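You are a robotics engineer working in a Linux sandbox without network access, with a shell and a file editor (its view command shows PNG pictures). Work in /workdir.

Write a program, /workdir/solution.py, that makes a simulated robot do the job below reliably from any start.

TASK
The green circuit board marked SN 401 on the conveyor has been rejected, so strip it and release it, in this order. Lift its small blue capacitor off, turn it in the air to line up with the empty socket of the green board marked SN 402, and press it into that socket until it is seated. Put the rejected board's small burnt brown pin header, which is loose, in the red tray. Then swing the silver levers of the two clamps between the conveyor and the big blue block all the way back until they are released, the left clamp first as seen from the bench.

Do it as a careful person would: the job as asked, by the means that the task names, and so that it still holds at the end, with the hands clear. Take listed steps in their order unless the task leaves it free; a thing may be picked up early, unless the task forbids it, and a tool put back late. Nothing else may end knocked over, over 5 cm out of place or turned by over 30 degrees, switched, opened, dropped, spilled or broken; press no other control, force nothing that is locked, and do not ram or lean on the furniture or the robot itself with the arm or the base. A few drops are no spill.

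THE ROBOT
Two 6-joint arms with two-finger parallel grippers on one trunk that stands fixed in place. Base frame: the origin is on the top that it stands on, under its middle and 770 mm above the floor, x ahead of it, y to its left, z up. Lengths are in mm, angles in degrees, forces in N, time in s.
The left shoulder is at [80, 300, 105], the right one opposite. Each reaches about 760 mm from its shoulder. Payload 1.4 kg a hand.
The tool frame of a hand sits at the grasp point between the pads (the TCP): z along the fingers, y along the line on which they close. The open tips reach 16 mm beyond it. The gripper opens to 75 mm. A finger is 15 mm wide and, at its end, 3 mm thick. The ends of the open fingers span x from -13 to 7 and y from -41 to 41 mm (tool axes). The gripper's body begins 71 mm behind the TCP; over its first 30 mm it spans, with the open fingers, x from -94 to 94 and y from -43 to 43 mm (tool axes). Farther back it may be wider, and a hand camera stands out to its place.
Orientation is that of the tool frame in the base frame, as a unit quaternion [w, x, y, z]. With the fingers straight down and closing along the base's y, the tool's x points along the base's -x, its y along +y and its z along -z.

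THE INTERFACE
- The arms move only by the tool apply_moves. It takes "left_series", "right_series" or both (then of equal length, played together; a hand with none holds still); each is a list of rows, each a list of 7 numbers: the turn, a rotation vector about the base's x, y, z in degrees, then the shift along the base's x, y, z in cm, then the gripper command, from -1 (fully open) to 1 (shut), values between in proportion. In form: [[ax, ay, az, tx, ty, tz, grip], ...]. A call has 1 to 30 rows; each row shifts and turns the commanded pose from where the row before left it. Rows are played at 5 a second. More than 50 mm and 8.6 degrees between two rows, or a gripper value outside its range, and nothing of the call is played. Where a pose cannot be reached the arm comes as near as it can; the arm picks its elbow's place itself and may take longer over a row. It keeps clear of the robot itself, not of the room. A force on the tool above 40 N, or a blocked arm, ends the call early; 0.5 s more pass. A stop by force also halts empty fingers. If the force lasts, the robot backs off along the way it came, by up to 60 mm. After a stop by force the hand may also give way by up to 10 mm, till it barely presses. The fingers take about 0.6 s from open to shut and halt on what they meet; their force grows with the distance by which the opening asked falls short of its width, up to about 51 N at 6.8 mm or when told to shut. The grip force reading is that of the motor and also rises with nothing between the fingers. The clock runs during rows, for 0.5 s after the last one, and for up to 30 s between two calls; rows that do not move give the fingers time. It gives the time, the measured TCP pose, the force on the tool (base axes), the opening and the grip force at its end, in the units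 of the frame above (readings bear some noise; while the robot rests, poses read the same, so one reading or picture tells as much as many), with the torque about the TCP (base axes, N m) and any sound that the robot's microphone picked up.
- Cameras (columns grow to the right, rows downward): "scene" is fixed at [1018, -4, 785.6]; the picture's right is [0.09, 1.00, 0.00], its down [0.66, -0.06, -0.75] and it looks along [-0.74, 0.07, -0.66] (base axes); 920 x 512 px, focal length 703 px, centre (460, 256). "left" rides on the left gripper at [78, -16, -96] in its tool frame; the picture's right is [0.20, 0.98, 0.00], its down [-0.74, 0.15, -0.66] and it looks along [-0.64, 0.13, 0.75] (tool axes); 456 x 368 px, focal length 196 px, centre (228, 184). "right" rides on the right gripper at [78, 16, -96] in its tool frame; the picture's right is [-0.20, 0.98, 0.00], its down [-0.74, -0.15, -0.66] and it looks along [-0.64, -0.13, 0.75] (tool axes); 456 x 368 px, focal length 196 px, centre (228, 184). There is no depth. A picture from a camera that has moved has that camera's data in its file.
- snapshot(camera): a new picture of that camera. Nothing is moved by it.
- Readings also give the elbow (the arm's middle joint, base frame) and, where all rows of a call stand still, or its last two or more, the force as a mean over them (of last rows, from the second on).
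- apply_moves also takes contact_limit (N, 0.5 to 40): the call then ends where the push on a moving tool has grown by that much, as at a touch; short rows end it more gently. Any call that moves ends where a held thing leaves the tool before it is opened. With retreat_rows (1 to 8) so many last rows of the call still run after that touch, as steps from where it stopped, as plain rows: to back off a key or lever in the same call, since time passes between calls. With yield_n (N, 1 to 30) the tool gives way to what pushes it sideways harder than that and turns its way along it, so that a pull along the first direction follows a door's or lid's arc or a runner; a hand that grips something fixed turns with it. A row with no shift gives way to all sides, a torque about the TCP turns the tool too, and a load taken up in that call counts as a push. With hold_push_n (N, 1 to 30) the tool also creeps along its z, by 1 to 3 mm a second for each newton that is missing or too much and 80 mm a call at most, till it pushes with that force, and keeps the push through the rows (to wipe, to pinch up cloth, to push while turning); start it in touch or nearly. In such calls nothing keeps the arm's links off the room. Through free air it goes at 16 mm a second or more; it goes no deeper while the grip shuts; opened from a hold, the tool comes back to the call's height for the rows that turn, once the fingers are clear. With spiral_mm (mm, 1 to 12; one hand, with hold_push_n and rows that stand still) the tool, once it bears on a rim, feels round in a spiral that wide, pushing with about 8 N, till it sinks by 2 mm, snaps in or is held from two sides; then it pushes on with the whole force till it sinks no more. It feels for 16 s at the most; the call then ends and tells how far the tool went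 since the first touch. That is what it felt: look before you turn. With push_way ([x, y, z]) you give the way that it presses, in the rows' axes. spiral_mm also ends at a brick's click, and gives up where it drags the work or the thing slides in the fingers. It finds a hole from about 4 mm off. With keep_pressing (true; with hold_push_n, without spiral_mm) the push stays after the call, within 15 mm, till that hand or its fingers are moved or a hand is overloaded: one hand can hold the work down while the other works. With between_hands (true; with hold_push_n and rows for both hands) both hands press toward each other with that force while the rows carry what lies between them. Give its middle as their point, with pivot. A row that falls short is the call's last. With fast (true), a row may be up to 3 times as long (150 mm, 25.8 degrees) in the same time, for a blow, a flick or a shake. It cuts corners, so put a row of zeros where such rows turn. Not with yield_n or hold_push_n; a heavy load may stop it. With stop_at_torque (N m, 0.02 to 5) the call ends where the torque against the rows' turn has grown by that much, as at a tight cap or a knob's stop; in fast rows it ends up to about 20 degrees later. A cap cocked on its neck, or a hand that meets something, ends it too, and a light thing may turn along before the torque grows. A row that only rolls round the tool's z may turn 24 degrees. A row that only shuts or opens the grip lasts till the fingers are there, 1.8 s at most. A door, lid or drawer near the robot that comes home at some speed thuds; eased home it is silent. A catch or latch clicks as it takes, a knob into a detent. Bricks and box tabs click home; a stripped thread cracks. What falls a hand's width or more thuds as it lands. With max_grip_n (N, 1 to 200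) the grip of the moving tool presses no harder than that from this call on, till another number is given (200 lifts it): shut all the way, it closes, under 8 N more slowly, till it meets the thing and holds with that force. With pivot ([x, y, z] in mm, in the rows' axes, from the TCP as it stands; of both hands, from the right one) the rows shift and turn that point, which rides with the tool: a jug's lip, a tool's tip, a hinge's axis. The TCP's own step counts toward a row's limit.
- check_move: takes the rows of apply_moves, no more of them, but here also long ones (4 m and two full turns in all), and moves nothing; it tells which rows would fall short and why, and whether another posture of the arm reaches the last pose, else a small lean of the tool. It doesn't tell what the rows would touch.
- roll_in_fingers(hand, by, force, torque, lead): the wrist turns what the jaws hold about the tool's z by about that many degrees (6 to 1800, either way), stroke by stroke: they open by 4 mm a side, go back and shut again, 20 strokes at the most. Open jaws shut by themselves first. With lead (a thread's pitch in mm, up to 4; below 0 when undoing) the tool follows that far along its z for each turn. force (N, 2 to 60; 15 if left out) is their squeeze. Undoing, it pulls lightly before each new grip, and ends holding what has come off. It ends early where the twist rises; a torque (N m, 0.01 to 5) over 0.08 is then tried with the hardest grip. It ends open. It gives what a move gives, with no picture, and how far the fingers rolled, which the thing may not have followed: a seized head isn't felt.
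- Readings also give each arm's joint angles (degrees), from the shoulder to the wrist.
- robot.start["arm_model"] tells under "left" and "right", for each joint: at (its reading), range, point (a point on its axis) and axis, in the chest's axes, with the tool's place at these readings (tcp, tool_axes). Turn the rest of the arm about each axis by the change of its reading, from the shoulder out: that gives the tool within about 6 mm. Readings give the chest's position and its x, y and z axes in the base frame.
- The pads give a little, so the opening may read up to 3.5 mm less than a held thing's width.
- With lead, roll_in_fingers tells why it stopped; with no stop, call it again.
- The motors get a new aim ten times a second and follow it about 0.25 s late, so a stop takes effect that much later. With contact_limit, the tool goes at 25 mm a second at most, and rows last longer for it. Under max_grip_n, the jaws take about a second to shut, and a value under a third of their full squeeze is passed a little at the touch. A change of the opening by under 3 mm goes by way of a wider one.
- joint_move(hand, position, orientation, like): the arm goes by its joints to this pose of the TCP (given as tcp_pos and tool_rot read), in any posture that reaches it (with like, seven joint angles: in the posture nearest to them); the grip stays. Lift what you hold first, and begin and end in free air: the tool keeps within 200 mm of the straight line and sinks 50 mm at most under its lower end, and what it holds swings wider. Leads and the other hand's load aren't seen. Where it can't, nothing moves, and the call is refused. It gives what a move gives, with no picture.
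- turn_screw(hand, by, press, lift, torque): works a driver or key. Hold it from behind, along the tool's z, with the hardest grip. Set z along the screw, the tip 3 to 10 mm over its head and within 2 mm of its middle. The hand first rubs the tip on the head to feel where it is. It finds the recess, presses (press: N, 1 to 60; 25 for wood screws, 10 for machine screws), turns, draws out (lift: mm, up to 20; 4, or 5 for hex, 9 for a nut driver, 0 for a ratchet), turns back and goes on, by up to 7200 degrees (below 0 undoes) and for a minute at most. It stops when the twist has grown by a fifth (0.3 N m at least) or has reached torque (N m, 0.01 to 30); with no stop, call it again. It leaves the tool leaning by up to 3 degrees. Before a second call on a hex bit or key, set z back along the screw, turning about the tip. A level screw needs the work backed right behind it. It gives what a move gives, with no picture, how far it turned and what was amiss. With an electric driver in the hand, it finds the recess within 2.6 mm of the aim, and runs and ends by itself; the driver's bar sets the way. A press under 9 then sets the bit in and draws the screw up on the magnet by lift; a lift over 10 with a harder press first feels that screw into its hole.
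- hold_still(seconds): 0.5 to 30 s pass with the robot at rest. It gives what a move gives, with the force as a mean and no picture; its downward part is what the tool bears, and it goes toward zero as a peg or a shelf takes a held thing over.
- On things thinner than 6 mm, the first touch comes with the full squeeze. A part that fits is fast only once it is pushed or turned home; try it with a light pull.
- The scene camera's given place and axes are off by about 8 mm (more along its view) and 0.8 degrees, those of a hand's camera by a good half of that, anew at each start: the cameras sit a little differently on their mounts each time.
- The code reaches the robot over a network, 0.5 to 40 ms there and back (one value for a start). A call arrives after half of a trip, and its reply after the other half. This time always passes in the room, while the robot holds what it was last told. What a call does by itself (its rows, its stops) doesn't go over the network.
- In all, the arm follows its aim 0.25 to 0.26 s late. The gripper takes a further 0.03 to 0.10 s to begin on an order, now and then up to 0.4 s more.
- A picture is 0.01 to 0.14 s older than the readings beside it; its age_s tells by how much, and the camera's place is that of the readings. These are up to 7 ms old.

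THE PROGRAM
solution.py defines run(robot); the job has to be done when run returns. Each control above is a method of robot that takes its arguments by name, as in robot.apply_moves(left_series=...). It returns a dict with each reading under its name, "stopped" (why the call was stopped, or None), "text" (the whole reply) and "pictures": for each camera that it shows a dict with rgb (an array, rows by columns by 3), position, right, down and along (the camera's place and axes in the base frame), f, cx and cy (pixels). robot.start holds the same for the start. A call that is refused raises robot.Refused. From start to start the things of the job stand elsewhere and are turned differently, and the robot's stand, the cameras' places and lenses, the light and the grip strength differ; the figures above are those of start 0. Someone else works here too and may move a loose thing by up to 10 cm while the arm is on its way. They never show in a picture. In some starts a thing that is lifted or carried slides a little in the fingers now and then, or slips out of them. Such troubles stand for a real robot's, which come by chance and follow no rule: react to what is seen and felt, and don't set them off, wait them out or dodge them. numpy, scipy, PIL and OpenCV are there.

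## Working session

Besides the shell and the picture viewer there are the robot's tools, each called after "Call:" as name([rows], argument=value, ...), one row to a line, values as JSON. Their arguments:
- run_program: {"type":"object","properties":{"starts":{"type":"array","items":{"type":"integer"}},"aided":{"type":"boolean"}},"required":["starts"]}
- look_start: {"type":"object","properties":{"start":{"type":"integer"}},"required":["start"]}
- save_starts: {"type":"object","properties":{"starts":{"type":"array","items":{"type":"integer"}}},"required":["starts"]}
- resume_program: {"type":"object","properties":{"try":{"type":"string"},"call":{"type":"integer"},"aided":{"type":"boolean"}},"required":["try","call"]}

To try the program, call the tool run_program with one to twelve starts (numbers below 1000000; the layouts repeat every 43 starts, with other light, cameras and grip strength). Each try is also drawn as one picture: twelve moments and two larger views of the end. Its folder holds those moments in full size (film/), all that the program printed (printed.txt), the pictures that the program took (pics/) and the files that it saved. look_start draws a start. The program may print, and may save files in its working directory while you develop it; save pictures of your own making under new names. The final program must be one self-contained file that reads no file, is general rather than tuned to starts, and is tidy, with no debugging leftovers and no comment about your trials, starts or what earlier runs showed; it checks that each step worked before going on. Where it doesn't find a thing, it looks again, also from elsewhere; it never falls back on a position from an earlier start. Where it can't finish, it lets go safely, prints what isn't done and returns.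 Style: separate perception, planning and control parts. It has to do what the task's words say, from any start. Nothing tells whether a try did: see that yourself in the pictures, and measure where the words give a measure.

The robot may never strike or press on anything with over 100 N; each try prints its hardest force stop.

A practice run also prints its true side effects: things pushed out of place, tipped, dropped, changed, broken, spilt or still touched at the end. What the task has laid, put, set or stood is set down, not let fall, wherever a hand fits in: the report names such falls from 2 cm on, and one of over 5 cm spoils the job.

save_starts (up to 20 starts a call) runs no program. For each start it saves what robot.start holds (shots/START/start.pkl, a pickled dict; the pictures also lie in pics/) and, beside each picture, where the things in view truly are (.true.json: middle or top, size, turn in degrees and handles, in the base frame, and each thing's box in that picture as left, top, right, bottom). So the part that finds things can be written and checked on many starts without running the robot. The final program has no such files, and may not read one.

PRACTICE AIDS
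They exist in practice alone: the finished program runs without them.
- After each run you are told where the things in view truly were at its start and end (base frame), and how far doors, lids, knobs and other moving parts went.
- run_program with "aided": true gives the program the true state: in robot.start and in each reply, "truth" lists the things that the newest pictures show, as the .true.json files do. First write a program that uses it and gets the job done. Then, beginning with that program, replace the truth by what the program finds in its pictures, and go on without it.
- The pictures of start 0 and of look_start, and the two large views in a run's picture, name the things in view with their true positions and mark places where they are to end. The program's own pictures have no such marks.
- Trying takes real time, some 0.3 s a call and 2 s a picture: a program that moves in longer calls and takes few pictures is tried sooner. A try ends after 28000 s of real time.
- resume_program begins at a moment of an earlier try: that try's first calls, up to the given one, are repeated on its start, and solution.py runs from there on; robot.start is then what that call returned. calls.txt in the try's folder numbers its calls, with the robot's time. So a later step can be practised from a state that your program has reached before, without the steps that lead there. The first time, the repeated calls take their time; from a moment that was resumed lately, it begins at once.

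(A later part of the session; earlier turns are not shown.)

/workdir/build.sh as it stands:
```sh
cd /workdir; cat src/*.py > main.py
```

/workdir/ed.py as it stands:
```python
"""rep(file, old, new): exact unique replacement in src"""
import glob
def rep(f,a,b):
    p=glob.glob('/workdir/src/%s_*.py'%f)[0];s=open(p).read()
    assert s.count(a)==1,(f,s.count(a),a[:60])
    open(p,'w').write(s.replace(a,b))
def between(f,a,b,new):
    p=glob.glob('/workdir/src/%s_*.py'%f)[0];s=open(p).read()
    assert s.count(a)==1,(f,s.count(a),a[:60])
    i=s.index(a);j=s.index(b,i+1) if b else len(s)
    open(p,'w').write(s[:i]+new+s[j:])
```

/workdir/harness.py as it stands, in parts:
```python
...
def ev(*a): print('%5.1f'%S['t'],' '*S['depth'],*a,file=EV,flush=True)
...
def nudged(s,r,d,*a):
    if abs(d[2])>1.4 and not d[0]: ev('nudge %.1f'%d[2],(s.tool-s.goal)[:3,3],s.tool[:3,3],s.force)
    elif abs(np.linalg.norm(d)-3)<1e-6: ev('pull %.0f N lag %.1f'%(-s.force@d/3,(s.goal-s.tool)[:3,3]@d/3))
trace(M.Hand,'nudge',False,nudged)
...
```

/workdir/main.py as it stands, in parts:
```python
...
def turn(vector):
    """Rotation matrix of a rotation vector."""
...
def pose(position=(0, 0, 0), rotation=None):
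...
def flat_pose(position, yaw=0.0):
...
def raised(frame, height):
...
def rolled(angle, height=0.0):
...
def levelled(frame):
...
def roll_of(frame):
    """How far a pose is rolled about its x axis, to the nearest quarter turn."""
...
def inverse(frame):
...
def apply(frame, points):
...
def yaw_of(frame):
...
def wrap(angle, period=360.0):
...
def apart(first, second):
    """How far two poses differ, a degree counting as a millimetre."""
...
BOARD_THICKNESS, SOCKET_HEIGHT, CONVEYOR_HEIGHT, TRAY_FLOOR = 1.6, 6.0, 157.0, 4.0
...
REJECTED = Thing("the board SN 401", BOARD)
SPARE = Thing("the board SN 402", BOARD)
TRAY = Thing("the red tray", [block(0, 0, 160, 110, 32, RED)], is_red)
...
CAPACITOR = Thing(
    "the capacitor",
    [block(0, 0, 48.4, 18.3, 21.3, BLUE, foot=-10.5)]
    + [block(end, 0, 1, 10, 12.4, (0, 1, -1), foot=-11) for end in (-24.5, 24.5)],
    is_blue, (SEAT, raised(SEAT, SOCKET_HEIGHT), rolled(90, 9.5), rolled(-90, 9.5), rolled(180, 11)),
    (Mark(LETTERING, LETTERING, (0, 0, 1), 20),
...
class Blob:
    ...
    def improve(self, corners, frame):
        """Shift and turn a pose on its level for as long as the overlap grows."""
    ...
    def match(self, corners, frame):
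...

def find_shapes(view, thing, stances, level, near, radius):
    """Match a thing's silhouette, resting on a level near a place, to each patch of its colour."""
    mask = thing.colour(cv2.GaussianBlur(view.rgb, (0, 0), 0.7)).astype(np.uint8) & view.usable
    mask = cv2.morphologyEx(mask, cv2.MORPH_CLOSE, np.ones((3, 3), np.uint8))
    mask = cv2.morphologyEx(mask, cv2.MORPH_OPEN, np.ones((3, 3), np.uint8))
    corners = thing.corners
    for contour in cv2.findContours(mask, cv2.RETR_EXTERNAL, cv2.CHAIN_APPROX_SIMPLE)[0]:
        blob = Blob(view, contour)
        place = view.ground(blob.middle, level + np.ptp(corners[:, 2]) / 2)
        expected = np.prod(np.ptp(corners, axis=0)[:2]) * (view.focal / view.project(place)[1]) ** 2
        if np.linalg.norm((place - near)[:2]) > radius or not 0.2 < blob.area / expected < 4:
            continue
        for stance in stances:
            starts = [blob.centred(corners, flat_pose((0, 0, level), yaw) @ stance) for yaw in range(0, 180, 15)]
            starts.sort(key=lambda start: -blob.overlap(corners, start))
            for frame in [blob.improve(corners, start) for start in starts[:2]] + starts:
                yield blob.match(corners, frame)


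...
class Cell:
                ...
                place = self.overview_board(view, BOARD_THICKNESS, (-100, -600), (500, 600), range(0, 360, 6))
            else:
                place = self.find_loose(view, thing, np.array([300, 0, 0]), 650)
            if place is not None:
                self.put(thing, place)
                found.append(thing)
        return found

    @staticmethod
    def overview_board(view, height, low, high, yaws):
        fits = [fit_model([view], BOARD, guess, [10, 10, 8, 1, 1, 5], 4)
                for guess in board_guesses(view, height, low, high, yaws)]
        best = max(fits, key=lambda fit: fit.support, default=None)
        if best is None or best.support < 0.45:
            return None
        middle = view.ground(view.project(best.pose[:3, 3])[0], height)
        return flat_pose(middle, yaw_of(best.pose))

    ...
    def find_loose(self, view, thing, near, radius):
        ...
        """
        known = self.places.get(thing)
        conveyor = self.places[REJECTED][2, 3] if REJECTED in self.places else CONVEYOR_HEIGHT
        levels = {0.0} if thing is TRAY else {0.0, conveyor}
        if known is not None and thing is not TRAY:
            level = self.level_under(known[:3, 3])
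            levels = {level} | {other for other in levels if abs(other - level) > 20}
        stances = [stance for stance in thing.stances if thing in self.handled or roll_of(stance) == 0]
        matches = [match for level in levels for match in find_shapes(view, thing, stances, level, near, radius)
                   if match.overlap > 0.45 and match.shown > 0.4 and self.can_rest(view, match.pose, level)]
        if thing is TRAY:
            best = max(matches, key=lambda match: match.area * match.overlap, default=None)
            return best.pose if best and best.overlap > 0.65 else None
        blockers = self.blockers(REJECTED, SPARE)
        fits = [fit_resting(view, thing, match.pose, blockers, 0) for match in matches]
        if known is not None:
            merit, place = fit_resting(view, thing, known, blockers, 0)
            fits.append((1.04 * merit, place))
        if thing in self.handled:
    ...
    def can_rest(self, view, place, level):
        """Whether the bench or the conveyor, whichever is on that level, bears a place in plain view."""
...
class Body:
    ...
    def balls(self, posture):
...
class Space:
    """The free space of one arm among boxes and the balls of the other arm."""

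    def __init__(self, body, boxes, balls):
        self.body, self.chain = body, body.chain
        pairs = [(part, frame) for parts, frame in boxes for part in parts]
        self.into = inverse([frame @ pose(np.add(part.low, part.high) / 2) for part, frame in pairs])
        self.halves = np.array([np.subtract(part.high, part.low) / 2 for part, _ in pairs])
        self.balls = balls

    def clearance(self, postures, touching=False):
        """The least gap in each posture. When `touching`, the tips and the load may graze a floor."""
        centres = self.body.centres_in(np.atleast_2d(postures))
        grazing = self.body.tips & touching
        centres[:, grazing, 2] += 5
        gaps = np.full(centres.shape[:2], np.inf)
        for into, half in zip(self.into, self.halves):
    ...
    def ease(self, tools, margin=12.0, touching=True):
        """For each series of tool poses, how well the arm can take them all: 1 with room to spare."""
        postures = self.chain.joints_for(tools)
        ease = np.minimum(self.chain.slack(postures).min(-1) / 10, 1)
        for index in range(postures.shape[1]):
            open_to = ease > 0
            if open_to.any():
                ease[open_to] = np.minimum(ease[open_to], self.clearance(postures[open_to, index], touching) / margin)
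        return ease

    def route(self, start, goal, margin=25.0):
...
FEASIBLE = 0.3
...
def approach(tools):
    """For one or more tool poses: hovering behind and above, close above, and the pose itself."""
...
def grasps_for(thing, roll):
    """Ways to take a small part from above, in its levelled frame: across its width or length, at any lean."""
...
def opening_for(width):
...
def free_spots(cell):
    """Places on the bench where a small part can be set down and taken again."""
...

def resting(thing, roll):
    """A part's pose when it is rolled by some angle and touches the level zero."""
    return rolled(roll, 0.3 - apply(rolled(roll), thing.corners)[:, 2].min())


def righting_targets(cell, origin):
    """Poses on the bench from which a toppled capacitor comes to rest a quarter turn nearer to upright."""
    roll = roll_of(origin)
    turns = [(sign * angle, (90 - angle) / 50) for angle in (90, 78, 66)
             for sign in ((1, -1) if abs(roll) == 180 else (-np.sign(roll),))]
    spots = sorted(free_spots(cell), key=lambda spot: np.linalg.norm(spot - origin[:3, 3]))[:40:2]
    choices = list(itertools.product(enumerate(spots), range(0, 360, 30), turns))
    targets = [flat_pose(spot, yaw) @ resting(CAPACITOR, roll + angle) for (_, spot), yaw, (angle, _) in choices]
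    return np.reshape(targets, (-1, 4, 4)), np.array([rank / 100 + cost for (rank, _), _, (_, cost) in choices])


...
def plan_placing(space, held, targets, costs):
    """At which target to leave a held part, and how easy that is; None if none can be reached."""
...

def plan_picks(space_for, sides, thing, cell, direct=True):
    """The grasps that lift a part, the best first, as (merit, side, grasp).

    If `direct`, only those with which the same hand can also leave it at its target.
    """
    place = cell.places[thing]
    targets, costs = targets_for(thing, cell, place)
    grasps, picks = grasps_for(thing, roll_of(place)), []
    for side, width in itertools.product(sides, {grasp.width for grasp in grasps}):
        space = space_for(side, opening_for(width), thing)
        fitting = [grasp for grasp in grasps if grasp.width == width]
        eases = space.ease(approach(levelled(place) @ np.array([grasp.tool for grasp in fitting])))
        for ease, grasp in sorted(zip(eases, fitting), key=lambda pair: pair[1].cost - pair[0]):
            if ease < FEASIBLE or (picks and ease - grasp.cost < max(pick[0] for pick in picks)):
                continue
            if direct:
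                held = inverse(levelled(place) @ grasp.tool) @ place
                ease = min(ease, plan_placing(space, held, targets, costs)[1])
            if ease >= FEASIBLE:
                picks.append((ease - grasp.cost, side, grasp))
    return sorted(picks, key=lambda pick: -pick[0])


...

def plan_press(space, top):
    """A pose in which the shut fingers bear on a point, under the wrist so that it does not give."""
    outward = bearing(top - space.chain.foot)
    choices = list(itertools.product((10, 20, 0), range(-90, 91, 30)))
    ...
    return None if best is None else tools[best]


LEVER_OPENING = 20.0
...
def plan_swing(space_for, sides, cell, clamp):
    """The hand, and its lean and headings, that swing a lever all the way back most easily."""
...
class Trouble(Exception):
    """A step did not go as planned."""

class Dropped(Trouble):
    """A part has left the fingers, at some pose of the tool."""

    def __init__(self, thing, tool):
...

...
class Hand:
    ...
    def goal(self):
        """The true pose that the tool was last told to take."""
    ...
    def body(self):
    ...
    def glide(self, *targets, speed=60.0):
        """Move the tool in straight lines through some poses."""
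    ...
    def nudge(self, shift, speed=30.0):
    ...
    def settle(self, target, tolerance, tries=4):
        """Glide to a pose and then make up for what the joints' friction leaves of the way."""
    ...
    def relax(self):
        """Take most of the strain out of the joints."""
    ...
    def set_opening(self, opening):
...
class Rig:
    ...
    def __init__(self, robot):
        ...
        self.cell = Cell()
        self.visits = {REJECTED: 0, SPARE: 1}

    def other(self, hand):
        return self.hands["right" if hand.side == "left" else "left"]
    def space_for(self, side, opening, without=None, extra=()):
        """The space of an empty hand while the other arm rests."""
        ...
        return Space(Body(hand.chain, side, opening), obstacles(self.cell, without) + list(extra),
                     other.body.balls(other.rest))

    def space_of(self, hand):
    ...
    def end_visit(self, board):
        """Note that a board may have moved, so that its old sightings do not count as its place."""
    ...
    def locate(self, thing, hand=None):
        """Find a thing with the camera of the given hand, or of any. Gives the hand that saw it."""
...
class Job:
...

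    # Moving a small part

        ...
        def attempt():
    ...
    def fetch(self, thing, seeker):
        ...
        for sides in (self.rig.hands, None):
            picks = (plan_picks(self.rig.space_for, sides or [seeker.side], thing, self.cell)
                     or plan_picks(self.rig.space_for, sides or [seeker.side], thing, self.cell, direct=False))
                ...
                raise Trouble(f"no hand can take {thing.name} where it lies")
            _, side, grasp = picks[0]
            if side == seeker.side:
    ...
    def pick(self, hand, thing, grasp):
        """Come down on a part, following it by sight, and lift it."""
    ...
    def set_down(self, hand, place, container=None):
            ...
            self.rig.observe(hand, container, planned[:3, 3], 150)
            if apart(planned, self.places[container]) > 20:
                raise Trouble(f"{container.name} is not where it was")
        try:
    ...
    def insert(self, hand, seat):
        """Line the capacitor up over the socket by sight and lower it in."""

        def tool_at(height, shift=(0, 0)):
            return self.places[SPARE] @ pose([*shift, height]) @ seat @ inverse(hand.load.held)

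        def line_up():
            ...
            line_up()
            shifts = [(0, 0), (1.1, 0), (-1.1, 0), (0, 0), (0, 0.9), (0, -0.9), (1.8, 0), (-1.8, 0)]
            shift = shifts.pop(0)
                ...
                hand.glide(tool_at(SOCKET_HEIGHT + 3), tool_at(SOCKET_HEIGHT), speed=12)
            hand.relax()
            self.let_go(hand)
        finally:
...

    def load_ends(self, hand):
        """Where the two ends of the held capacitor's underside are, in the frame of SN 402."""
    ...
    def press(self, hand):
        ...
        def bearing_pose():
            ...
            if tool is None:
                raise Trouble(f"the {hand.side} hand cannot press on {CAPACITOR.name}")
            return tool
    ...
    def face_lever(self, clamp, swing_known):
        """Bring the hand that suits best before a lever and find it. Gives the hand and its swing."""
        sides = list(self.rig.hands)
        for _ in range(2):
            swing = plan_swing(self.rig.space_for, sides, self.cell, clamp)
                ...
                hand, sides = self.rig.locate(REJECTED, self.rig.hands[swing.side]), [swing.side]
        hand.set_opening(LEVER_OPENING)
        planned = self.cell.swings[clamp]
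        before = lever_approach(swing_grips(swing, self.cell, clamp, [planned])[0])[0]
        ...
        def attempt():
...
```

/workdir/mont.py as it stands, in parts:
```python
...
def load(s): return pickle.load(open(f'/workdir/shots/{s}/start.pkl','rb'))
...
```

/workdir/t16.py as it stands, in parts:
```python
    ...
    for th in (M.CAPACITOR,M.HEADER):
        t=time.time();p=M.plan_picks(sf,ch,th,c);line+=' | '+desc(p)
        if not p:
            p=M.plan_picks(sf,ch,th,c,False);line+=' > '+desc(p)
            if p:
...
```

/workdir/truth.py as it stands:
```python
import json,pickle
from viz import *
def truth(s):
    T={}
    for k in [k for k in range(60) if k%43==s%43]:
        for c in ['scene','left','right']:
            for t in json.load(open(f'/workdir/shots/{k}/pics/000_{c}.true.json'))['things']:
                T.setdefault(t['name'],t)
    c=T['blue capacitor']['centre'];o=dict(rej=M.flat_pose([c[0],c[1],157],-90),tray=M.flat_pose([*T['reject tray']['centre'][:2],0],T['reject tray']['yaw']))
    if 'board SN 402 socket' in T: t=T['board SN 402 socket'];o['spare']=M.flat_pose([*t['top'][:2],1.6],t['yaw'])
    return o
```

View /workdir/v/m.png

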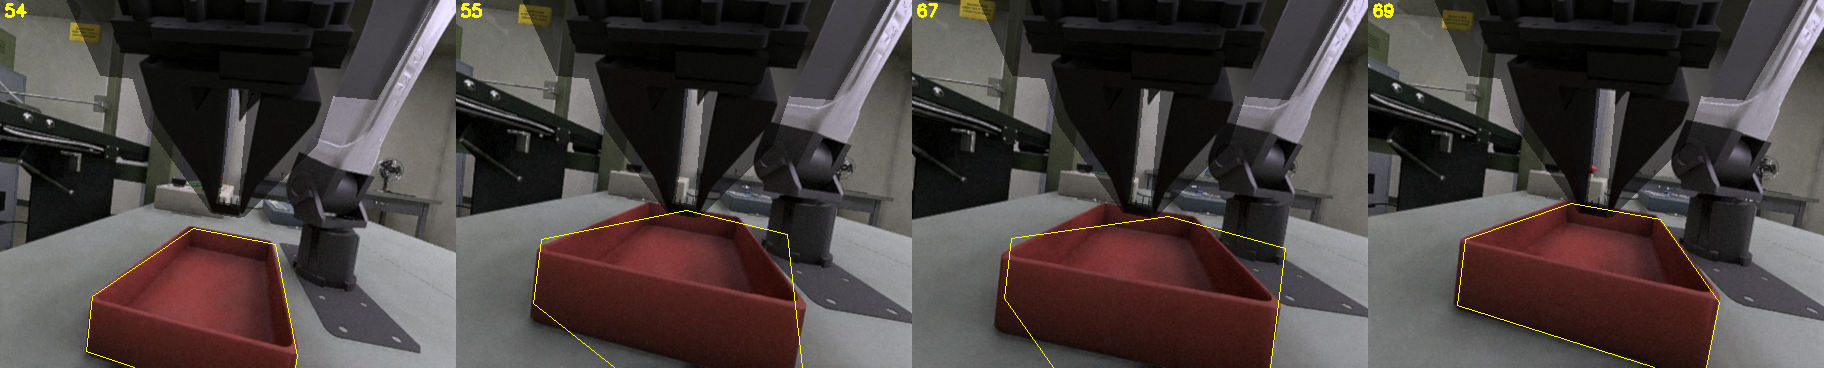

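```bash
cd /workdir; cat > /tmp/e5.py <<'EOF'
import sys; sys.path.insert(0,'/workdir')
from ed import rep, between
# tray seeded by its known pose
rep('f','''def find_shapes(view, thing, stances, level, near, radius):
    """Match a thing's silhouette, resting on a level near a place, to each patch of its colour."""
''','''def find_shapes(view, thing, stances, level, near, radius, hints):
    """Match a thing's silhouette, resting on a level near a place, to each patch of its colour."""
''')
rep('f','''            for frame in [blob.improve(corners, start) for start in starts[:2]] + starts:
''','''            for frame in [blob.improve(corners, start) for start in starts[:2] + hints] + starts:
''')
between('g','        matches = [match for level in levels','        if thing is TRAY:','''        hints = [known] if thing is TRAY and known is not None else []
        matches = [match for level in levels for match in find_shapes(view, thing, stances, level, near, radius, hints)
                   if match.overlap > 0.45 and match.shown > 0.4 and self.can_rest(view, match.pose, level)]
''')
rep('r','''            if apart(planned, self.places[container]) > 20:
''','''            if apart(planned, self.places[container]) > 25:
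''')
# stopovers
between('m','def plan_picks(','def plan_press(','''def stops_for(thing, cell, origin):
    """The poses on the bench in which a part may wait for a new grasp, and what each costs.

    It is best set down level and already lined up with its target.
    """
    home, roll = cell.places[SPARE if thing is CAPACITOR else TRAY], roll_of(origin)
    leans = [(resting(thing, roll + across, along), abs(across) / 50 + abs(along) / 25)
             for across, along in ((0, 0), (0, 9), (0, -9), (15, 0), (-15, 0))]
    choices = list(itertools.product(free_spots(cell), range(0, 360, 30), leans))
    stops = [flat_pose(spot, yaw_of(home) + angle) @ stance for spot, angle, (stance, _) in choices]
    costs = [abs(wrap(angle, 180)) / 100 + np.linalg.norm(spot - home[:3, 3]) / 1500 + cost
             for spot, angle, (_, cost) in choices]
    return np.reshape(stops, (-1, 4, 4)), np.array(costs)


def plan_picks(space_for, sides, thing, cell, destinations):
    """The grasps that lift a part and let the same hand leave it at one of some destinations.

    They are given as (merit, side, grasp), the best first.
    """
    place = cell.places[thing]
    targets, costs = destinations(thing, cell, place)
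    grasps, picks = grasps_for(thing, roll_of(place)), []
    for side, width in itertools.product(sides, {grasp.width for grasp in grasps}):
        space = space_for(side, opening_for(width), thing)
        fitting = [grasp for grasp in grasps if grasp.width == width]
        eases = space.ease(approach(levelled(place) @ np.array([grasp.tool for grasp in fitting])))
        for ease, grasp in sorted(zip(eases, fitting), key=lambda pair: pair[1].cost - pair[0]):
            if ease < FEASIBLE or (picks and ease - grasp.cost < max(pick[0] for pick in picks) + 0.03):
                continue
            held = inverse(levelled(place) @ grasp.tool) @ place
            ease = min(ease, plan_placing(space, held, targets, costs)[1])
            if ease >= FEASIBLE:
                picks.append((ease - grasp.cost, side, grasp))
    return sorted(picks, key=lambda pick: -pick[0])


def plan_stopover(space_for, side, load, cell):
    """A pose on the bench that the holding hand reaches, if possible one from which the target can be reached."""
    thing, held, width, origin = load
    stops, costs = stops_for(thing, cell, origin)
    ease = space_for(side, opening_for(width), thing).ease(approach(stops @ inverse(held)))
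    trial, best, best_merit = copy.copy(cell), None, -np.inf
    for index in [index for index in np.argsort(costs - ease) if ease[index] >= FEASIBLE][:40]:
        if best_merit > min(0.7, ease[index] - costs[index]):
            break
        trial.places = {**cell.places, thing: levelled(stops[index]) @ rolled(roll_of(origin))}
        onward = plan_picks(space_for, ("left", "right"), thing, trial, targets_for)
        merit = min(ease[index] - costs[index], onward[0][0] if onward else -2)
        if merit > best_merit:
            best, best_merit = stops[index], merit
    return best


''')
between('m','def resting(thing, roll):','def righting_targets(','''def resting(thing, roll, pitch=0.0):
    """A part's pose when it is rolled and pitched by some angles and touches the level zero."""
    lean = pose(rotation=turn([0, pitch, 0])) @ rolled(roll)
    return raised(lean, 0.3 - apply(lean, thing.corners)[:, 2].min())


''')
between('r','''            picks = (plan_picks(''','''            _, side, grasp = picks[0]''','''            picks = (plan_picks(self.rig.space_for, sides or [seeker.side], thing, self.cell, targets_for)
                     or plan_picks(self.rig.space_for, sides or [seeker.side], thing, self.cell, stops_for))
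            if not picks:
                raise NoPlan(f"no hand can take {thing.name} where it lies")
''')
# allowance
rep('p','''class Dropped(Trouble):''','''class NoPlan(Trouble):
    """No way was found that leaves the usual room to spare."""


class Dropped(Trouble):''')
rep('l','''    """The free space of one arm among boxes and the balls of the other arm."""

    def __init__(self, body, boxes, balls):
        self.body, self.chain = body, body.chain
''','''    """The free space of one arm among boxes and the balls of the other arm.

    With an allowance, less room than usual counts as enough.
    """

    def __init__(self, body, boxes, balls, allowance=0.0):
        self.body, self.chain, self.allowance = body, body.chain, allowance
''')
rep('l','''            open_to = ease > 0
            if open_to.any():
                ease[open_to] = np.minimum(ease[open_to], self.clearance(postures[open_to, index], touching) / margin)
        return ease
''','''            open_to = ease > -self.allowance
            if open_to.any():
                ease[open_to] = np.minimum(ease[open_to], self.clearance(postures[open_to, index], touching) / margin)
        return ease + self.allowance
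''')
rep('q','''        self.visits = {REJECTED: 0, SPARE: 1}
''','''        self.visits = {REJECTED: 0, SPARE: 1}
        self.allowance = 0.0
''')
rep('q','''                     other.body.balls(other.rest))
''','''                     other.body.balls(other.rest), self.allowance)
''')
between('r','''    @staticmethod
    def persist(''','    # Moving a small part','''    def persist(self, attempt, tries):
        """Repeat an attempt until it reports success."""
        self.rig.allowance = 0.0
        for _ in range(tries):
            try:
                if attempt():
                    return
            except Trouble as trouble:
                print(f"Trying again: {trouble}.")
                if isinstance(trouble, NoPlan):
                    self.rig.allowance = min(self.rig.allowance + 0.2, 0.4)
        raise Trouble("it did not work in several tries")

''')
rep('r','raise Trouble(f"the {hand.side} hand cannot press on','raise NoPlan(f"the {hand.side} hand cannot press on')
between('r','''        sides = list(self.rig.hands)
''','''        hand.set_opening(LEVER_OPENING)
        planned''','''        located = None
        for _ in range(4):
            swing = plan_swing(self.rig.space_for, [located] if located else self.rig.hands, self.cell, clamp)
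            if swing is None and located:
                swing = plan_swing(self.rig.space_for, self.rig.hands, self.cell, clamp)
            if swing is None or swing.side == located:
                break
            located = self.rig.locate(REJECTED, self.rig.hands[swing.side]).side
        if swing is None or swing.side != located:
            raise NoPlan(f"no hand can swing the {clamp} lever")
        hand = self.rig.hands[located]
''')
# insertion steered in touch
between('r','''            shifts = [(0, 0), (1.1, 0)''','''            hand.relax()
            self.let_go''','''            hand.glide(tool_at(SOCKET_HEIGHT + 4), speed=30)
            line_up()
            hand.settle(tool_at(SOCKET_HEIGHT + 2.5), 0.6, 3)
            hand.nudge([0, 0, (tool_at(2) - hand.tool)[2, 3]], speed=12)
            self.rig.end_visit(SPARE)
            if not self.slide_in(hand):
                raise Trouble(f"{CAPACITOR.name} did not go into the socket")
            hand.nudge([0, 0, -4], speed=12)
''')
rep('r','''    def load_ends(self, hand):''','''    def slide_in(self, hand):
        """Steer the capacitor, which bears lightly on the socket's rim, until it sinks in. Tells whether it has."""
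        start = hand.goal[:3, 3]
        for feint in [(0, 0)] * 3 + [(0, 0.7), (0, -0.7), (1, 0), (-1, 0), (0, 1.2), (0, -1.2)]:
            ends = self.load_ends(hand)
            if ends[:, 2].max() < 4.2:
                return True
            if np.linalg.norm(hand.goal[:3, 3] - start) > 13:
                break
            error = np.clip(feint - ends[:, :2].mean(0), -3.5, 3.5)
            hand.nudge(self.places[SPARE][:3, :3] @ [*error, -0.4], speed=12)
        return False

    def load_ends(self, hand):''')
rep('r','''        def tool_at(height, shift=(0, 0)):
            return self.places[SPARE] @ pose([*shift, height]) @ seat @ inverse(hand.load.held)
''','''        def tool_at(height):
            return self.places[SPARE] @ raised(seat, height) @ inverse(hand.load.held)
''')
EOF
python /tmp/e5.py; sh build.sh; sed -i 's/M.plan_picks(sf,ch,th,c,False)/M.plan_picks(sf,ch,th,c,M.stops_for)/; s/M.plan_picks(sf,ch,th,c)/M.plan_picks(sf,ch,th,c,M.targets_for)/g' t16.py; export OMP_NUM_THREADS=1; timeout 500 python t16.py | grep none
python - <<'EOF'
s=open('/workdir/harness.py').read()
s=s.replace("    elif abs(np.linalg.norm(d)-3)<1e-6:","    elif abs(d[2]+.4)<.1 and s.load: ev('slide',d[:2],'lag',(s.tool-s.goal)[:3,3],s.force)\n    elif abs(np.linalg.norm(d)-3)<1e-6:")
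open('/workdir/harness.py','w').write(s)
EOF
```

```text
4 [574.  74.] | none > l w18 t48 m0.73 stop [255.  35.] -0 l w18 t20 m1.00 1.6s | l w18 t40 m0.83 0.1s
11 [574.  24.] | none > l w18 t50 m0.68 stop [220.  70.] 0 r w18 t20 m1.00 3.8s | l w18 t46 m0.78 0.1s
15 [574.  74.] | none > l w18 t48 m0.73 stop [220. 140.] 0 r w18 t20 m1.00 2.4s | l w18 t40 m0.83 0.1s
20 [574.  24.] | none > l w18 t50 m0.59 stop [ 255. -105.] 0 l w18 t12 m0.93 4.4s | l w18 t46 m0.78 0.1s
21 [524. 124.] | none > l w18 t36 m0.83 stop [255. 105.] 0 l w18 t12 m0.92 1.7s | l w18 t30 m0.92 0.1s
27 [524.  74.] | none > l w18 t38 m0.81 stop [220. 140.] 0 r w18 t20 m1.00 2.0s | l w18 t32 m0.84 0.3s
29 [574.  74.] | none > l w18 t48 m0.73 stop [325. 315.] 0 l w18 t20 m1.00 2.0s | l w18 t40 m0.83 0.1s
31 [524.  74.] | none > l w18 t38 m0.82 stop [185. 105.] 0 r w18 t18 m0.95 2.5s | l w18 t32 m0.84 0.3s
35 [574. -76.] | none > r w48 t46 m0.48 stop [150. 105.] 0 l w18 t20 m1.00 3.8s | r w18 t40 m0.83 0.1s
```

```bash
cd /workdir && ls && wc -l src/*.py main.py && cat drops.json && cat dev_solution.py && cat build.sh
```

```text
__pycache__
armerr.pkl
armerr.py
armerr.txt
ba.py
ba2.py
build.sh
cams007.pkl
dev.py
dev_solution.py
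drops.json
e1.py
e2.py
e3.py
e4.py
e5.py
e6.py
e7.py
ed.py
exp.py
exp_solution.py
fing.pkl
fing.py
good_0.py
good_1.py
harness.py
kin.py
later
main.py
mont.py
old
pics
rej_scene.pkl
runs
shots
show.py
showlog.py
solution.py
src
start0
summ.py
sweep.py
t1.py
t10.py
t11.py
t12.py
t13.py
t14.py
t15.py
t16.py
t17.py
t2.py
t20.py
t21.py
t22.py
t23.py
t24.py
t25.py
t26.py
t27.py
t28.py
t29.py
t3.py
t30.py
t31.py
t32.py
t33.py
t34.py
t35.py
t36.py
t37.py
t4.py
t5.py
t6.py
t7.py
t8.py
t9.py
truth.py
v
viz.py
    95 src/a_geometry.py
   105 src/b_models.py
   200 src/c_fit.py
    80 src/d_search.py
    69 src/e_fingers.py
   143 src/f_shapes.py
   154 src/g_cell.py
    72 src/k_chain.py
   130 src/l_room.py
   215 src/m_plans.py
   185 src/p_hand.py
   162 src/q_rig.py
   382 src/r_job.py
  1992 main.py
  3984 total
{}
import sys
sys.path.insert(0,'/workdir')
from harness import run
cd /workdir; cat src/*.py > main.py
```

```bash
cd /workdir && cat src/r_job.py
```

```text
class Job:
    """The steps of the task. Each looks, acts, and looks again until it sees that it is done."""

    def __init__(self, robot):
        self.rig = Rig(robot)
        self.cell, self.places = self.rig.cell, self.rig.cell.places

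    def persist(self, attempt, tries):
        """Repeat an attempt until it reports success."""
        self.rig.allowance = 0.0
        for _ in range(tries):
            try:
                if attempt():
                    return
            except Trouble as trouble:
                print(f"Trying again: {trouble}.")
                if isinstance(trouble, NoPlan):
                    self.rig.allowance = min(self.rig.allowance + 0.2, 0.4)
        raise Trouble("it did not work in several tries")

    # Moving a small part

    def move(self, thing, finished):
        """Take a part to its target, through stopovers if need be, until `finished` says so."""

        def attempt():
            hand = self.rig.active
            try:
                if not hand.load:
                    hand = self.rig.locate(thing)
                    if finished(hand):
                        return True
                    hand = self.fetch(thing, hand)
                self.deliver(hand)
            except Dropped as drop:
                self.cell.note_fall(thing, drop.position)
                raise
            return False

        self.persist(attempt, 14)

    def fetch(self, thing, seeker):
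        """Pick a part up with the hand that suits best, and give that hand."""
        for sides in (self.rig.hands, None):
            picks = (plan_picks(self.rig.space_for, sides or [seeker.side], thing, self.cell, targets_for)
                     or plan_picks(self.rig.space_for, sides or [seeker.side], thing, self.cell, stops_for))
            if not picks:
                raise NoPlan(f"no hand can take {thing.name} where it lies")
            _, side, grasp = picks[0]
            if side == seeker.side:
                break
            seeker = self.rig.locate(thing, self.rig.hands[side])
        self.pick(seeker, thing, grasp)
        return seeker

    def pick(self, hand, thing, grasp):
        """Come down on a part, following it by sight, and lift it."""

        def track(must_see):
            planned = self.places[thing]
            seen = self.rig.observe(hand, thing, planned[:3, 3])
            series = approach(levelled(self.places[thing]) @ grasp.tool)
            ease = self.rig.space_for(hand.side, hand.opening, thing).ease(series[None])[0]
            if (must_see and not seen) or thing.shift(planned, self.places[thing]) > 15 or ease < 0:
                raise Trouble(f"{thing.name} is not where it was")
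            return series

        hand.set_opening(opening_for(grasp.width))
        self.rig.travel(hand, approach(levelled(self.places[thing]) @ grasp.tool)[0])
        series = track(must_see=True)
        try:
            hand.glide(series[1])
            grip = track(must_see=False)[2]
            self.cell.handled.add(thing)
            hand.settle(grip, 1.5, 3)
            hand.set_opening(0)
            if not hand.grips(grasp.width):
                hand.set_opening(opening_for(grasp.width))
                raise Trouble(f"the fingers did not get hold of {thing.name}")
            if thing is CAPACITOR:
                self.rig.observe(hand, thing, self.places[thing][:3, 3])
            origin = self.places.pop(thing)
            hand.load = Load(thing, squared(inverse(hand.tool) @ origin), grasp.width, origin)
        finally:
            self.back_out(hand)

    def back_out(self, hand):
        hand.glide(*approach(hand.goal)[1::-1])

    def watch_load(self, hand, view, board):
        """See how the capacitor lies in the fingers, for it may have slid. `board` is where SN 402 shows."""
        blockers = [(BOARD, inverse(hand.tool) @ board)]
        fit = fit_held(view.within(hand.tool), CAPACITOR, hand.load.held, hand.opening, blockers)
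        if fit.support > 0.5:
            hand.load = hand.load._replace(held=fit.pose)

    def placing(self, hand):
        """The best pose at its target for what a hand holds, or None if it reaches none."""
        thing = hand.load.thing
        targets, costs = targets_for(thing, self.cell, hand.load.origin)
        best, _ = plan_placing(self.rig.space_for(hand.side, opening_for(hand.load.width)), hand.load.held,
                               targets, costs)
        return None if best is None else targets[best]

    def deliver(self, hand):
        """Carry a part to its target, turning it on the way, or to a stopover for a new grasp."""
        thing = hand.load.thing
        home = SPARE if thing is CAPACITOR else TRAY
        target = self.placing(hand)
        if target is not None and roll_of(hand.load.origin):
            self.set_down(hand, target)
            return
        if target is not None:
            lookout = raised(approach(target @ inverse(hand.load.held))[0], 40)
            if self.rig.space_of(hand).ease(lookout[None, None], 25, False)[0] > FEASIBLE:
                self.rig.travel(hand, lookout)
            self.rig.end_visit(SPARE)
            view = self.rig.observe(hand, home, self.places[home][:3, 3], 150)
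            if not view:
                self.rig.locate(home, hand)
            elif thing is CAPACITOR:
                self.watch_load(hand, view, self.places[SPARE])
            target = self.placing(hand)
        if target is None:
            self.stop_over(hand)
        elif thing is CAPACITOR:
            self.insert(hand, inverse(self.places[SPARE]) @ target)
        else:
            self.set_down(hand, target, TRAY)

    def stop_over(self, hand):
        """Set a part down where it can be taken anew, or else where it came from."""
        stop = plan_stopover(self.rig.space_for, hand.side, hand.load, self.cell)
        self.set_down(hand, hand.load.origin if stop is None else stop)

    def set_down(self, hand, place, container=None):
        series = approach(place @ inverse(hand.load.held))
        self.rig.travel(hand, series[0])
        if container:
            planned = self.places[container]
            self.rig.observe(hand, container, planned[:3, 3], 150)
            if apart(planned, self.places[container]) > 25:
                raise Trouble(f"{container.name} is not where it was")
        try:
            hand.glide(*series[1:], speed=40)
            self.let_go(hand)
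        finally:
            self.back_out(hand)

    def let_go(self, hand):
        (thing, held, width, _), hand.load = hand.load, None
        place = hand.tool @ held
        self.places[thing] = levelled(place) @ rolled(roll_of(place))
        hand.set_opening(opening_for(width))

    # The capacitor

    def insert(self, hand, seat):
        """Line the capacitor up over the socket by sight and lower it in."""

        def tool_at(height):
            return self.places[SPARE] @ raised(seat, height) @ inverse(hand.load.held)

        def line_up():
            before = tool_at(0)
            view = self.rig.observe(hand, SPARE, self.places[SPARE][:3, 3])
            if not view:
                raise Trouble(f"{SPARE.name} is not where it was")
            self.watch_load(hand, view, self.places[SPARE])
            if apart(before, tool_at(0)) > 8 and self.placing(hand) is None:
                raise Trouble(f"{CAPACITOR.name} has slid in the fingers")

        self.rig.travel(hand, tool_at(24))
        try:
            line_up()
            hand.glide(tool_at(SOCKET_HEIGHT + 4), speed=30)
            line_up()
            hand.settle(tool_at(SOCKET_HEIGHT + 2.5), 0.6, 3)
            hand.nudge([0, 0, (tool_at(2) - hand.tool)[2, 3]], speed=12)
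            self.rig.end_visit(SPARE)
            if not self.slide_in(hand):
                raise Trouble(f"{CAPACITOR.name} did not go into the socket")
            hand.nudge([0, 0, -4], speed=12)
            hand.relax()
            self.let_go(hand)
        finally:
            self.back_out(hand)

    def slide_in(self, hand):
        """Steer the capacitor, which bears lightly on the socket's rim, until it sinks in. Tells whether it has."""
        start = hand.goal[:3, 3]
        for feint in [(0, 0)] * 3 + [(0, 0.7), (0, -0.7), (1, 0), (-1, 0), (0, 1.2), (0, -1.2)]:
            ends = self.load_ends(hand)
            if ends[:, 2].max() < 4.2:
                return True
            if np.linalg.norm(hand.goal[:3, 3] - start) > 13:
                break
            error = np.clip(feint - ends[:, :2].mean(0), -3.5, 3.5)
            hand.nudge(self.places[SPARE][:3, :3] @ [*error, -0.4], speed=12)
        return False

    def load_ends(self, hand):
        """Where the two ends of the held capacitor's underside are, in the frame of SN 402."""
        view = hand.look()
        board = self.cell.find_board(view, SPARE, None, hand.tool[:3, 3], 0)
        board = self.places[SPARE] if board is None else board
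        self.watch_load(hand, view, board)
        return apply(inverse(board) @ hand.tool @ hand.load.held, [[-25, 0, -11], [25, 0, -11]])

    def measure_seat(self, hand):
        """How far the capacitor is from its seat, seen from two sides: a pose in the socket's frame."""
        views = []
        for aside in (-45, 45, 0):
            view = self.rig.visit(hand, SPARE, self.places[SPARE][:3, 3], 60, 35, aside)
            if view:
                views.append(view.within(self.places[SPARE]))
            if len(views) == 2:
                guess = inverse(self.places[SPARE]) @ self.places[CAPACITOR]
                fit = max((fit_model(views, CAPACITOR.parts, start, [3, 3, 4, 4, 5, 3], 6, blockers=[(BOARD, np.eye(4))])
                           for start in (guess, SEAT)), key=lambda fit: fit.support)
                if fit.support > 0.55:
                    self.places[CAPACITOR] = self.places[SPARE] @ fit.pose
                    return fit.pose @ inverse(SEAT)
        raise Trouble(f"{CAPACITOR.name} cannot be made out in its socket")

    def press(self, hand):
        """Press on the middle of the capacitor's top with the shut fingers."""

        def bearing_pose():
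            tool = plan_press(self.rig.space_for(hand.side, 0, CAPACITOR), apply(self.places[SPARE], [0, 0, 22]))
            if tool is None:
                raise NoPlan(f"the {hand.side} hand cannot press on {CAPACITOR.name}")
            return tool

        hand.set_opening(0)
        self.rig.travel(hand, raised(bearing_pose(), 35))
        if not self.rig.observe(hand, SPARE, self.places[SPARE][:3, 3]):
            raise Trouble(f"{SPARE.name} is not where it was")
        try:
            hand.settle(raised(bearing_pose(), 9), 1.5, 2)
            free = hand.force[2]
            hand.nudge([0, 0, -10], speed=15)
            for _ in range(6):
                if hand.force[2] - free > 18:
                    break
                hand.nudge([0, 0, -1.5])
        finally:
            self.rig.end_visit(SPARE)
            self.back_out(hand)

    def capacitor_seated(self, hand):
        """If the capacitor is in the socket, press it home; tells whether it is seated then."""
        offset = inverse(self.places[SPARE]) @ self.places[CAPACITOR]
        if np.linalg.norm(offset[:2, 3]) > 12 or abs(wrap(yaw_of(offset), 180)) > 8 or roll_of(offset):
            return False
        self.press(hand)
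        offset = self.measure_seat(hand)
        rise = apply(offset, CAPACITOR.corners + SEAT[:3, 3])[:, 2].max() - apply(SEAT, CAPACITOR.corners)[:, 2].max()
        if 1.5 < rise < 4.5:
            raise Trouble(f"{CAPACITOR.name} still stands {rise:.1f} mm too high")
        return rise <= 1.5

    def move_capacitor(self):
        self.rig.survey()
        self.move(CAPACITOR, self.capacitor_seated)

    # The header

    def header_in_tray(self, hand):
        if self.places[HEADER][2, 3] > CONVEYOR_HEIGHT / 2:
            return False
        self.rig.locate(TRAY, hand)
        return self.cell.bearer(self.places[HEADER][:3, 3]) is TRAY

    def move_header(self):
        self.rig.overview(TRAY)
        self.move(HEADER, self.header_in_tray)

    # The clamps

    def read_lever(self, hand, clamp, swing_known):
        """Look at a lever from where a hand is, and note where it is. Tells whether it was seen."""
        view = hand.look()
        self.rig.register(hand, view, REJECTED, None, 0)
        return self.cell.read_lever(view, clamp, swing_known)

    def face_lever(self, clamp, swing_known):
        """Bring the hand that suits best before a lever and find it. Gives the hand and its swing."""
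        located = None
        for _ in range(4):
            swing = plan_swing(self.rig.space_for, [located] if located else self.rig.hands, self.cell, clamp)
            if swing is None and located:
                swing = plan_swing(self.rig.space_for, self.rig.hands, self.cell, clamp)
            if swing is None or swing.side == located:
                break
            located = self.rig.locate(REJECTED, self.rig.hands[swing.side]).side
        if swing is None or swing.side != located:
            raise NoPlan(f"no hand can swing the {clamp} lever")
        hand = self.rig.hands[located]
        hand.set_opening(LEVER_OPENING)
        planned = self.cell.swings[clamp]
        before = lever_approach(swing_grips(swing, self.cell, clamp, [planned])[0])[0]
        for height in (0, 25, 50):
            self.rig.travel(hand, raised(before, height))
            if self.read_lever(hand, clamp, swing_known):
                return hand, swing
        raise Trouble(f"the {clamp} lever was not found")

    def swing_lever(self, hand, clamp, swing):
        """Take hold of a lever, the hand standing before it, and swing it back to its stop."""

        def grips():
            return swing_grips(swing, self.cell, clamp, np.linspace(self.cell.swings[clamp], 0, 12))

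        try:
            hand.glide(lever_approach(grips()[0])[1])
            self.read_lever(hand, clamp, swing_known=True)
            hand.settle(grips()[0], 2, 2)
            hand.set_opening(0)
            if not hand.grips(7):
                raise Trouble(f"the fingers did not get hold of the {clamp} lever")
            hand.glide(*grips()[1:], speed=50)
            self.cell.swings[clamp] = 0.0
            hand.pull(pull_direction(self.cell, clamp), 27, 24)
            hand.relax()
        finally:
            self.rig.end_visit(REJECTED)
            hand.set_opening(LEVER_OPENING)
            hand.glide(*lever_approach(hand.goal)[1::-1])

    def release(self, clamp):
        """Swing a lever back until it is seen to stand at its stop."""
        swings_made = 0

        def released():
            return self.cell.swings[clamp] < 2.5 * max(swings_made, 1)

        def attempt():
            nonlocal swings_made
            seen = self.rig.overview_lever(clamp)
            if seen and released():
                return True
            hand, swing = self.face_lever(clamp, seen)
            if released():
                return True
            self.swing_lever(hand, clamp, swing)
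            swings_made += 1
            return False

        self.persist(attempt, 6)

    # The end

    def withdraw(self):
        """Set down what is still held, and take both arms out of the way."""
        for hand in (self.rig.active, self.rig.other(self.rig.active)):
            try:
                if hand.load:
                    self.stop_over(hand)
                self.rig.park(hand)
            except Trouble as trouble:
                print(f"The {hand.side} arm stays where it is: {trouble}.")


def run(robot):
    job = Job(robot)
    steps = [("seat the capacitor in SN 402", job.move_capacitor),
             ("put the header in the red tray", job.move_header),
             ("release the left clamp", lambda: job.release("left")),
             ("release the right clamp", lambda: job.release("right"))]
    for number, (name, step) in enumerate(steps):
        try:
            step()
        except Trouble as trouble:
            print(f"Could not {name}: {trouble}.")
            print("Not done: " + "; ".join(name for name, _ in steps[number:]) + ".")
            break
    else:
        print("All steps are done.")
    job.withdraw()
```

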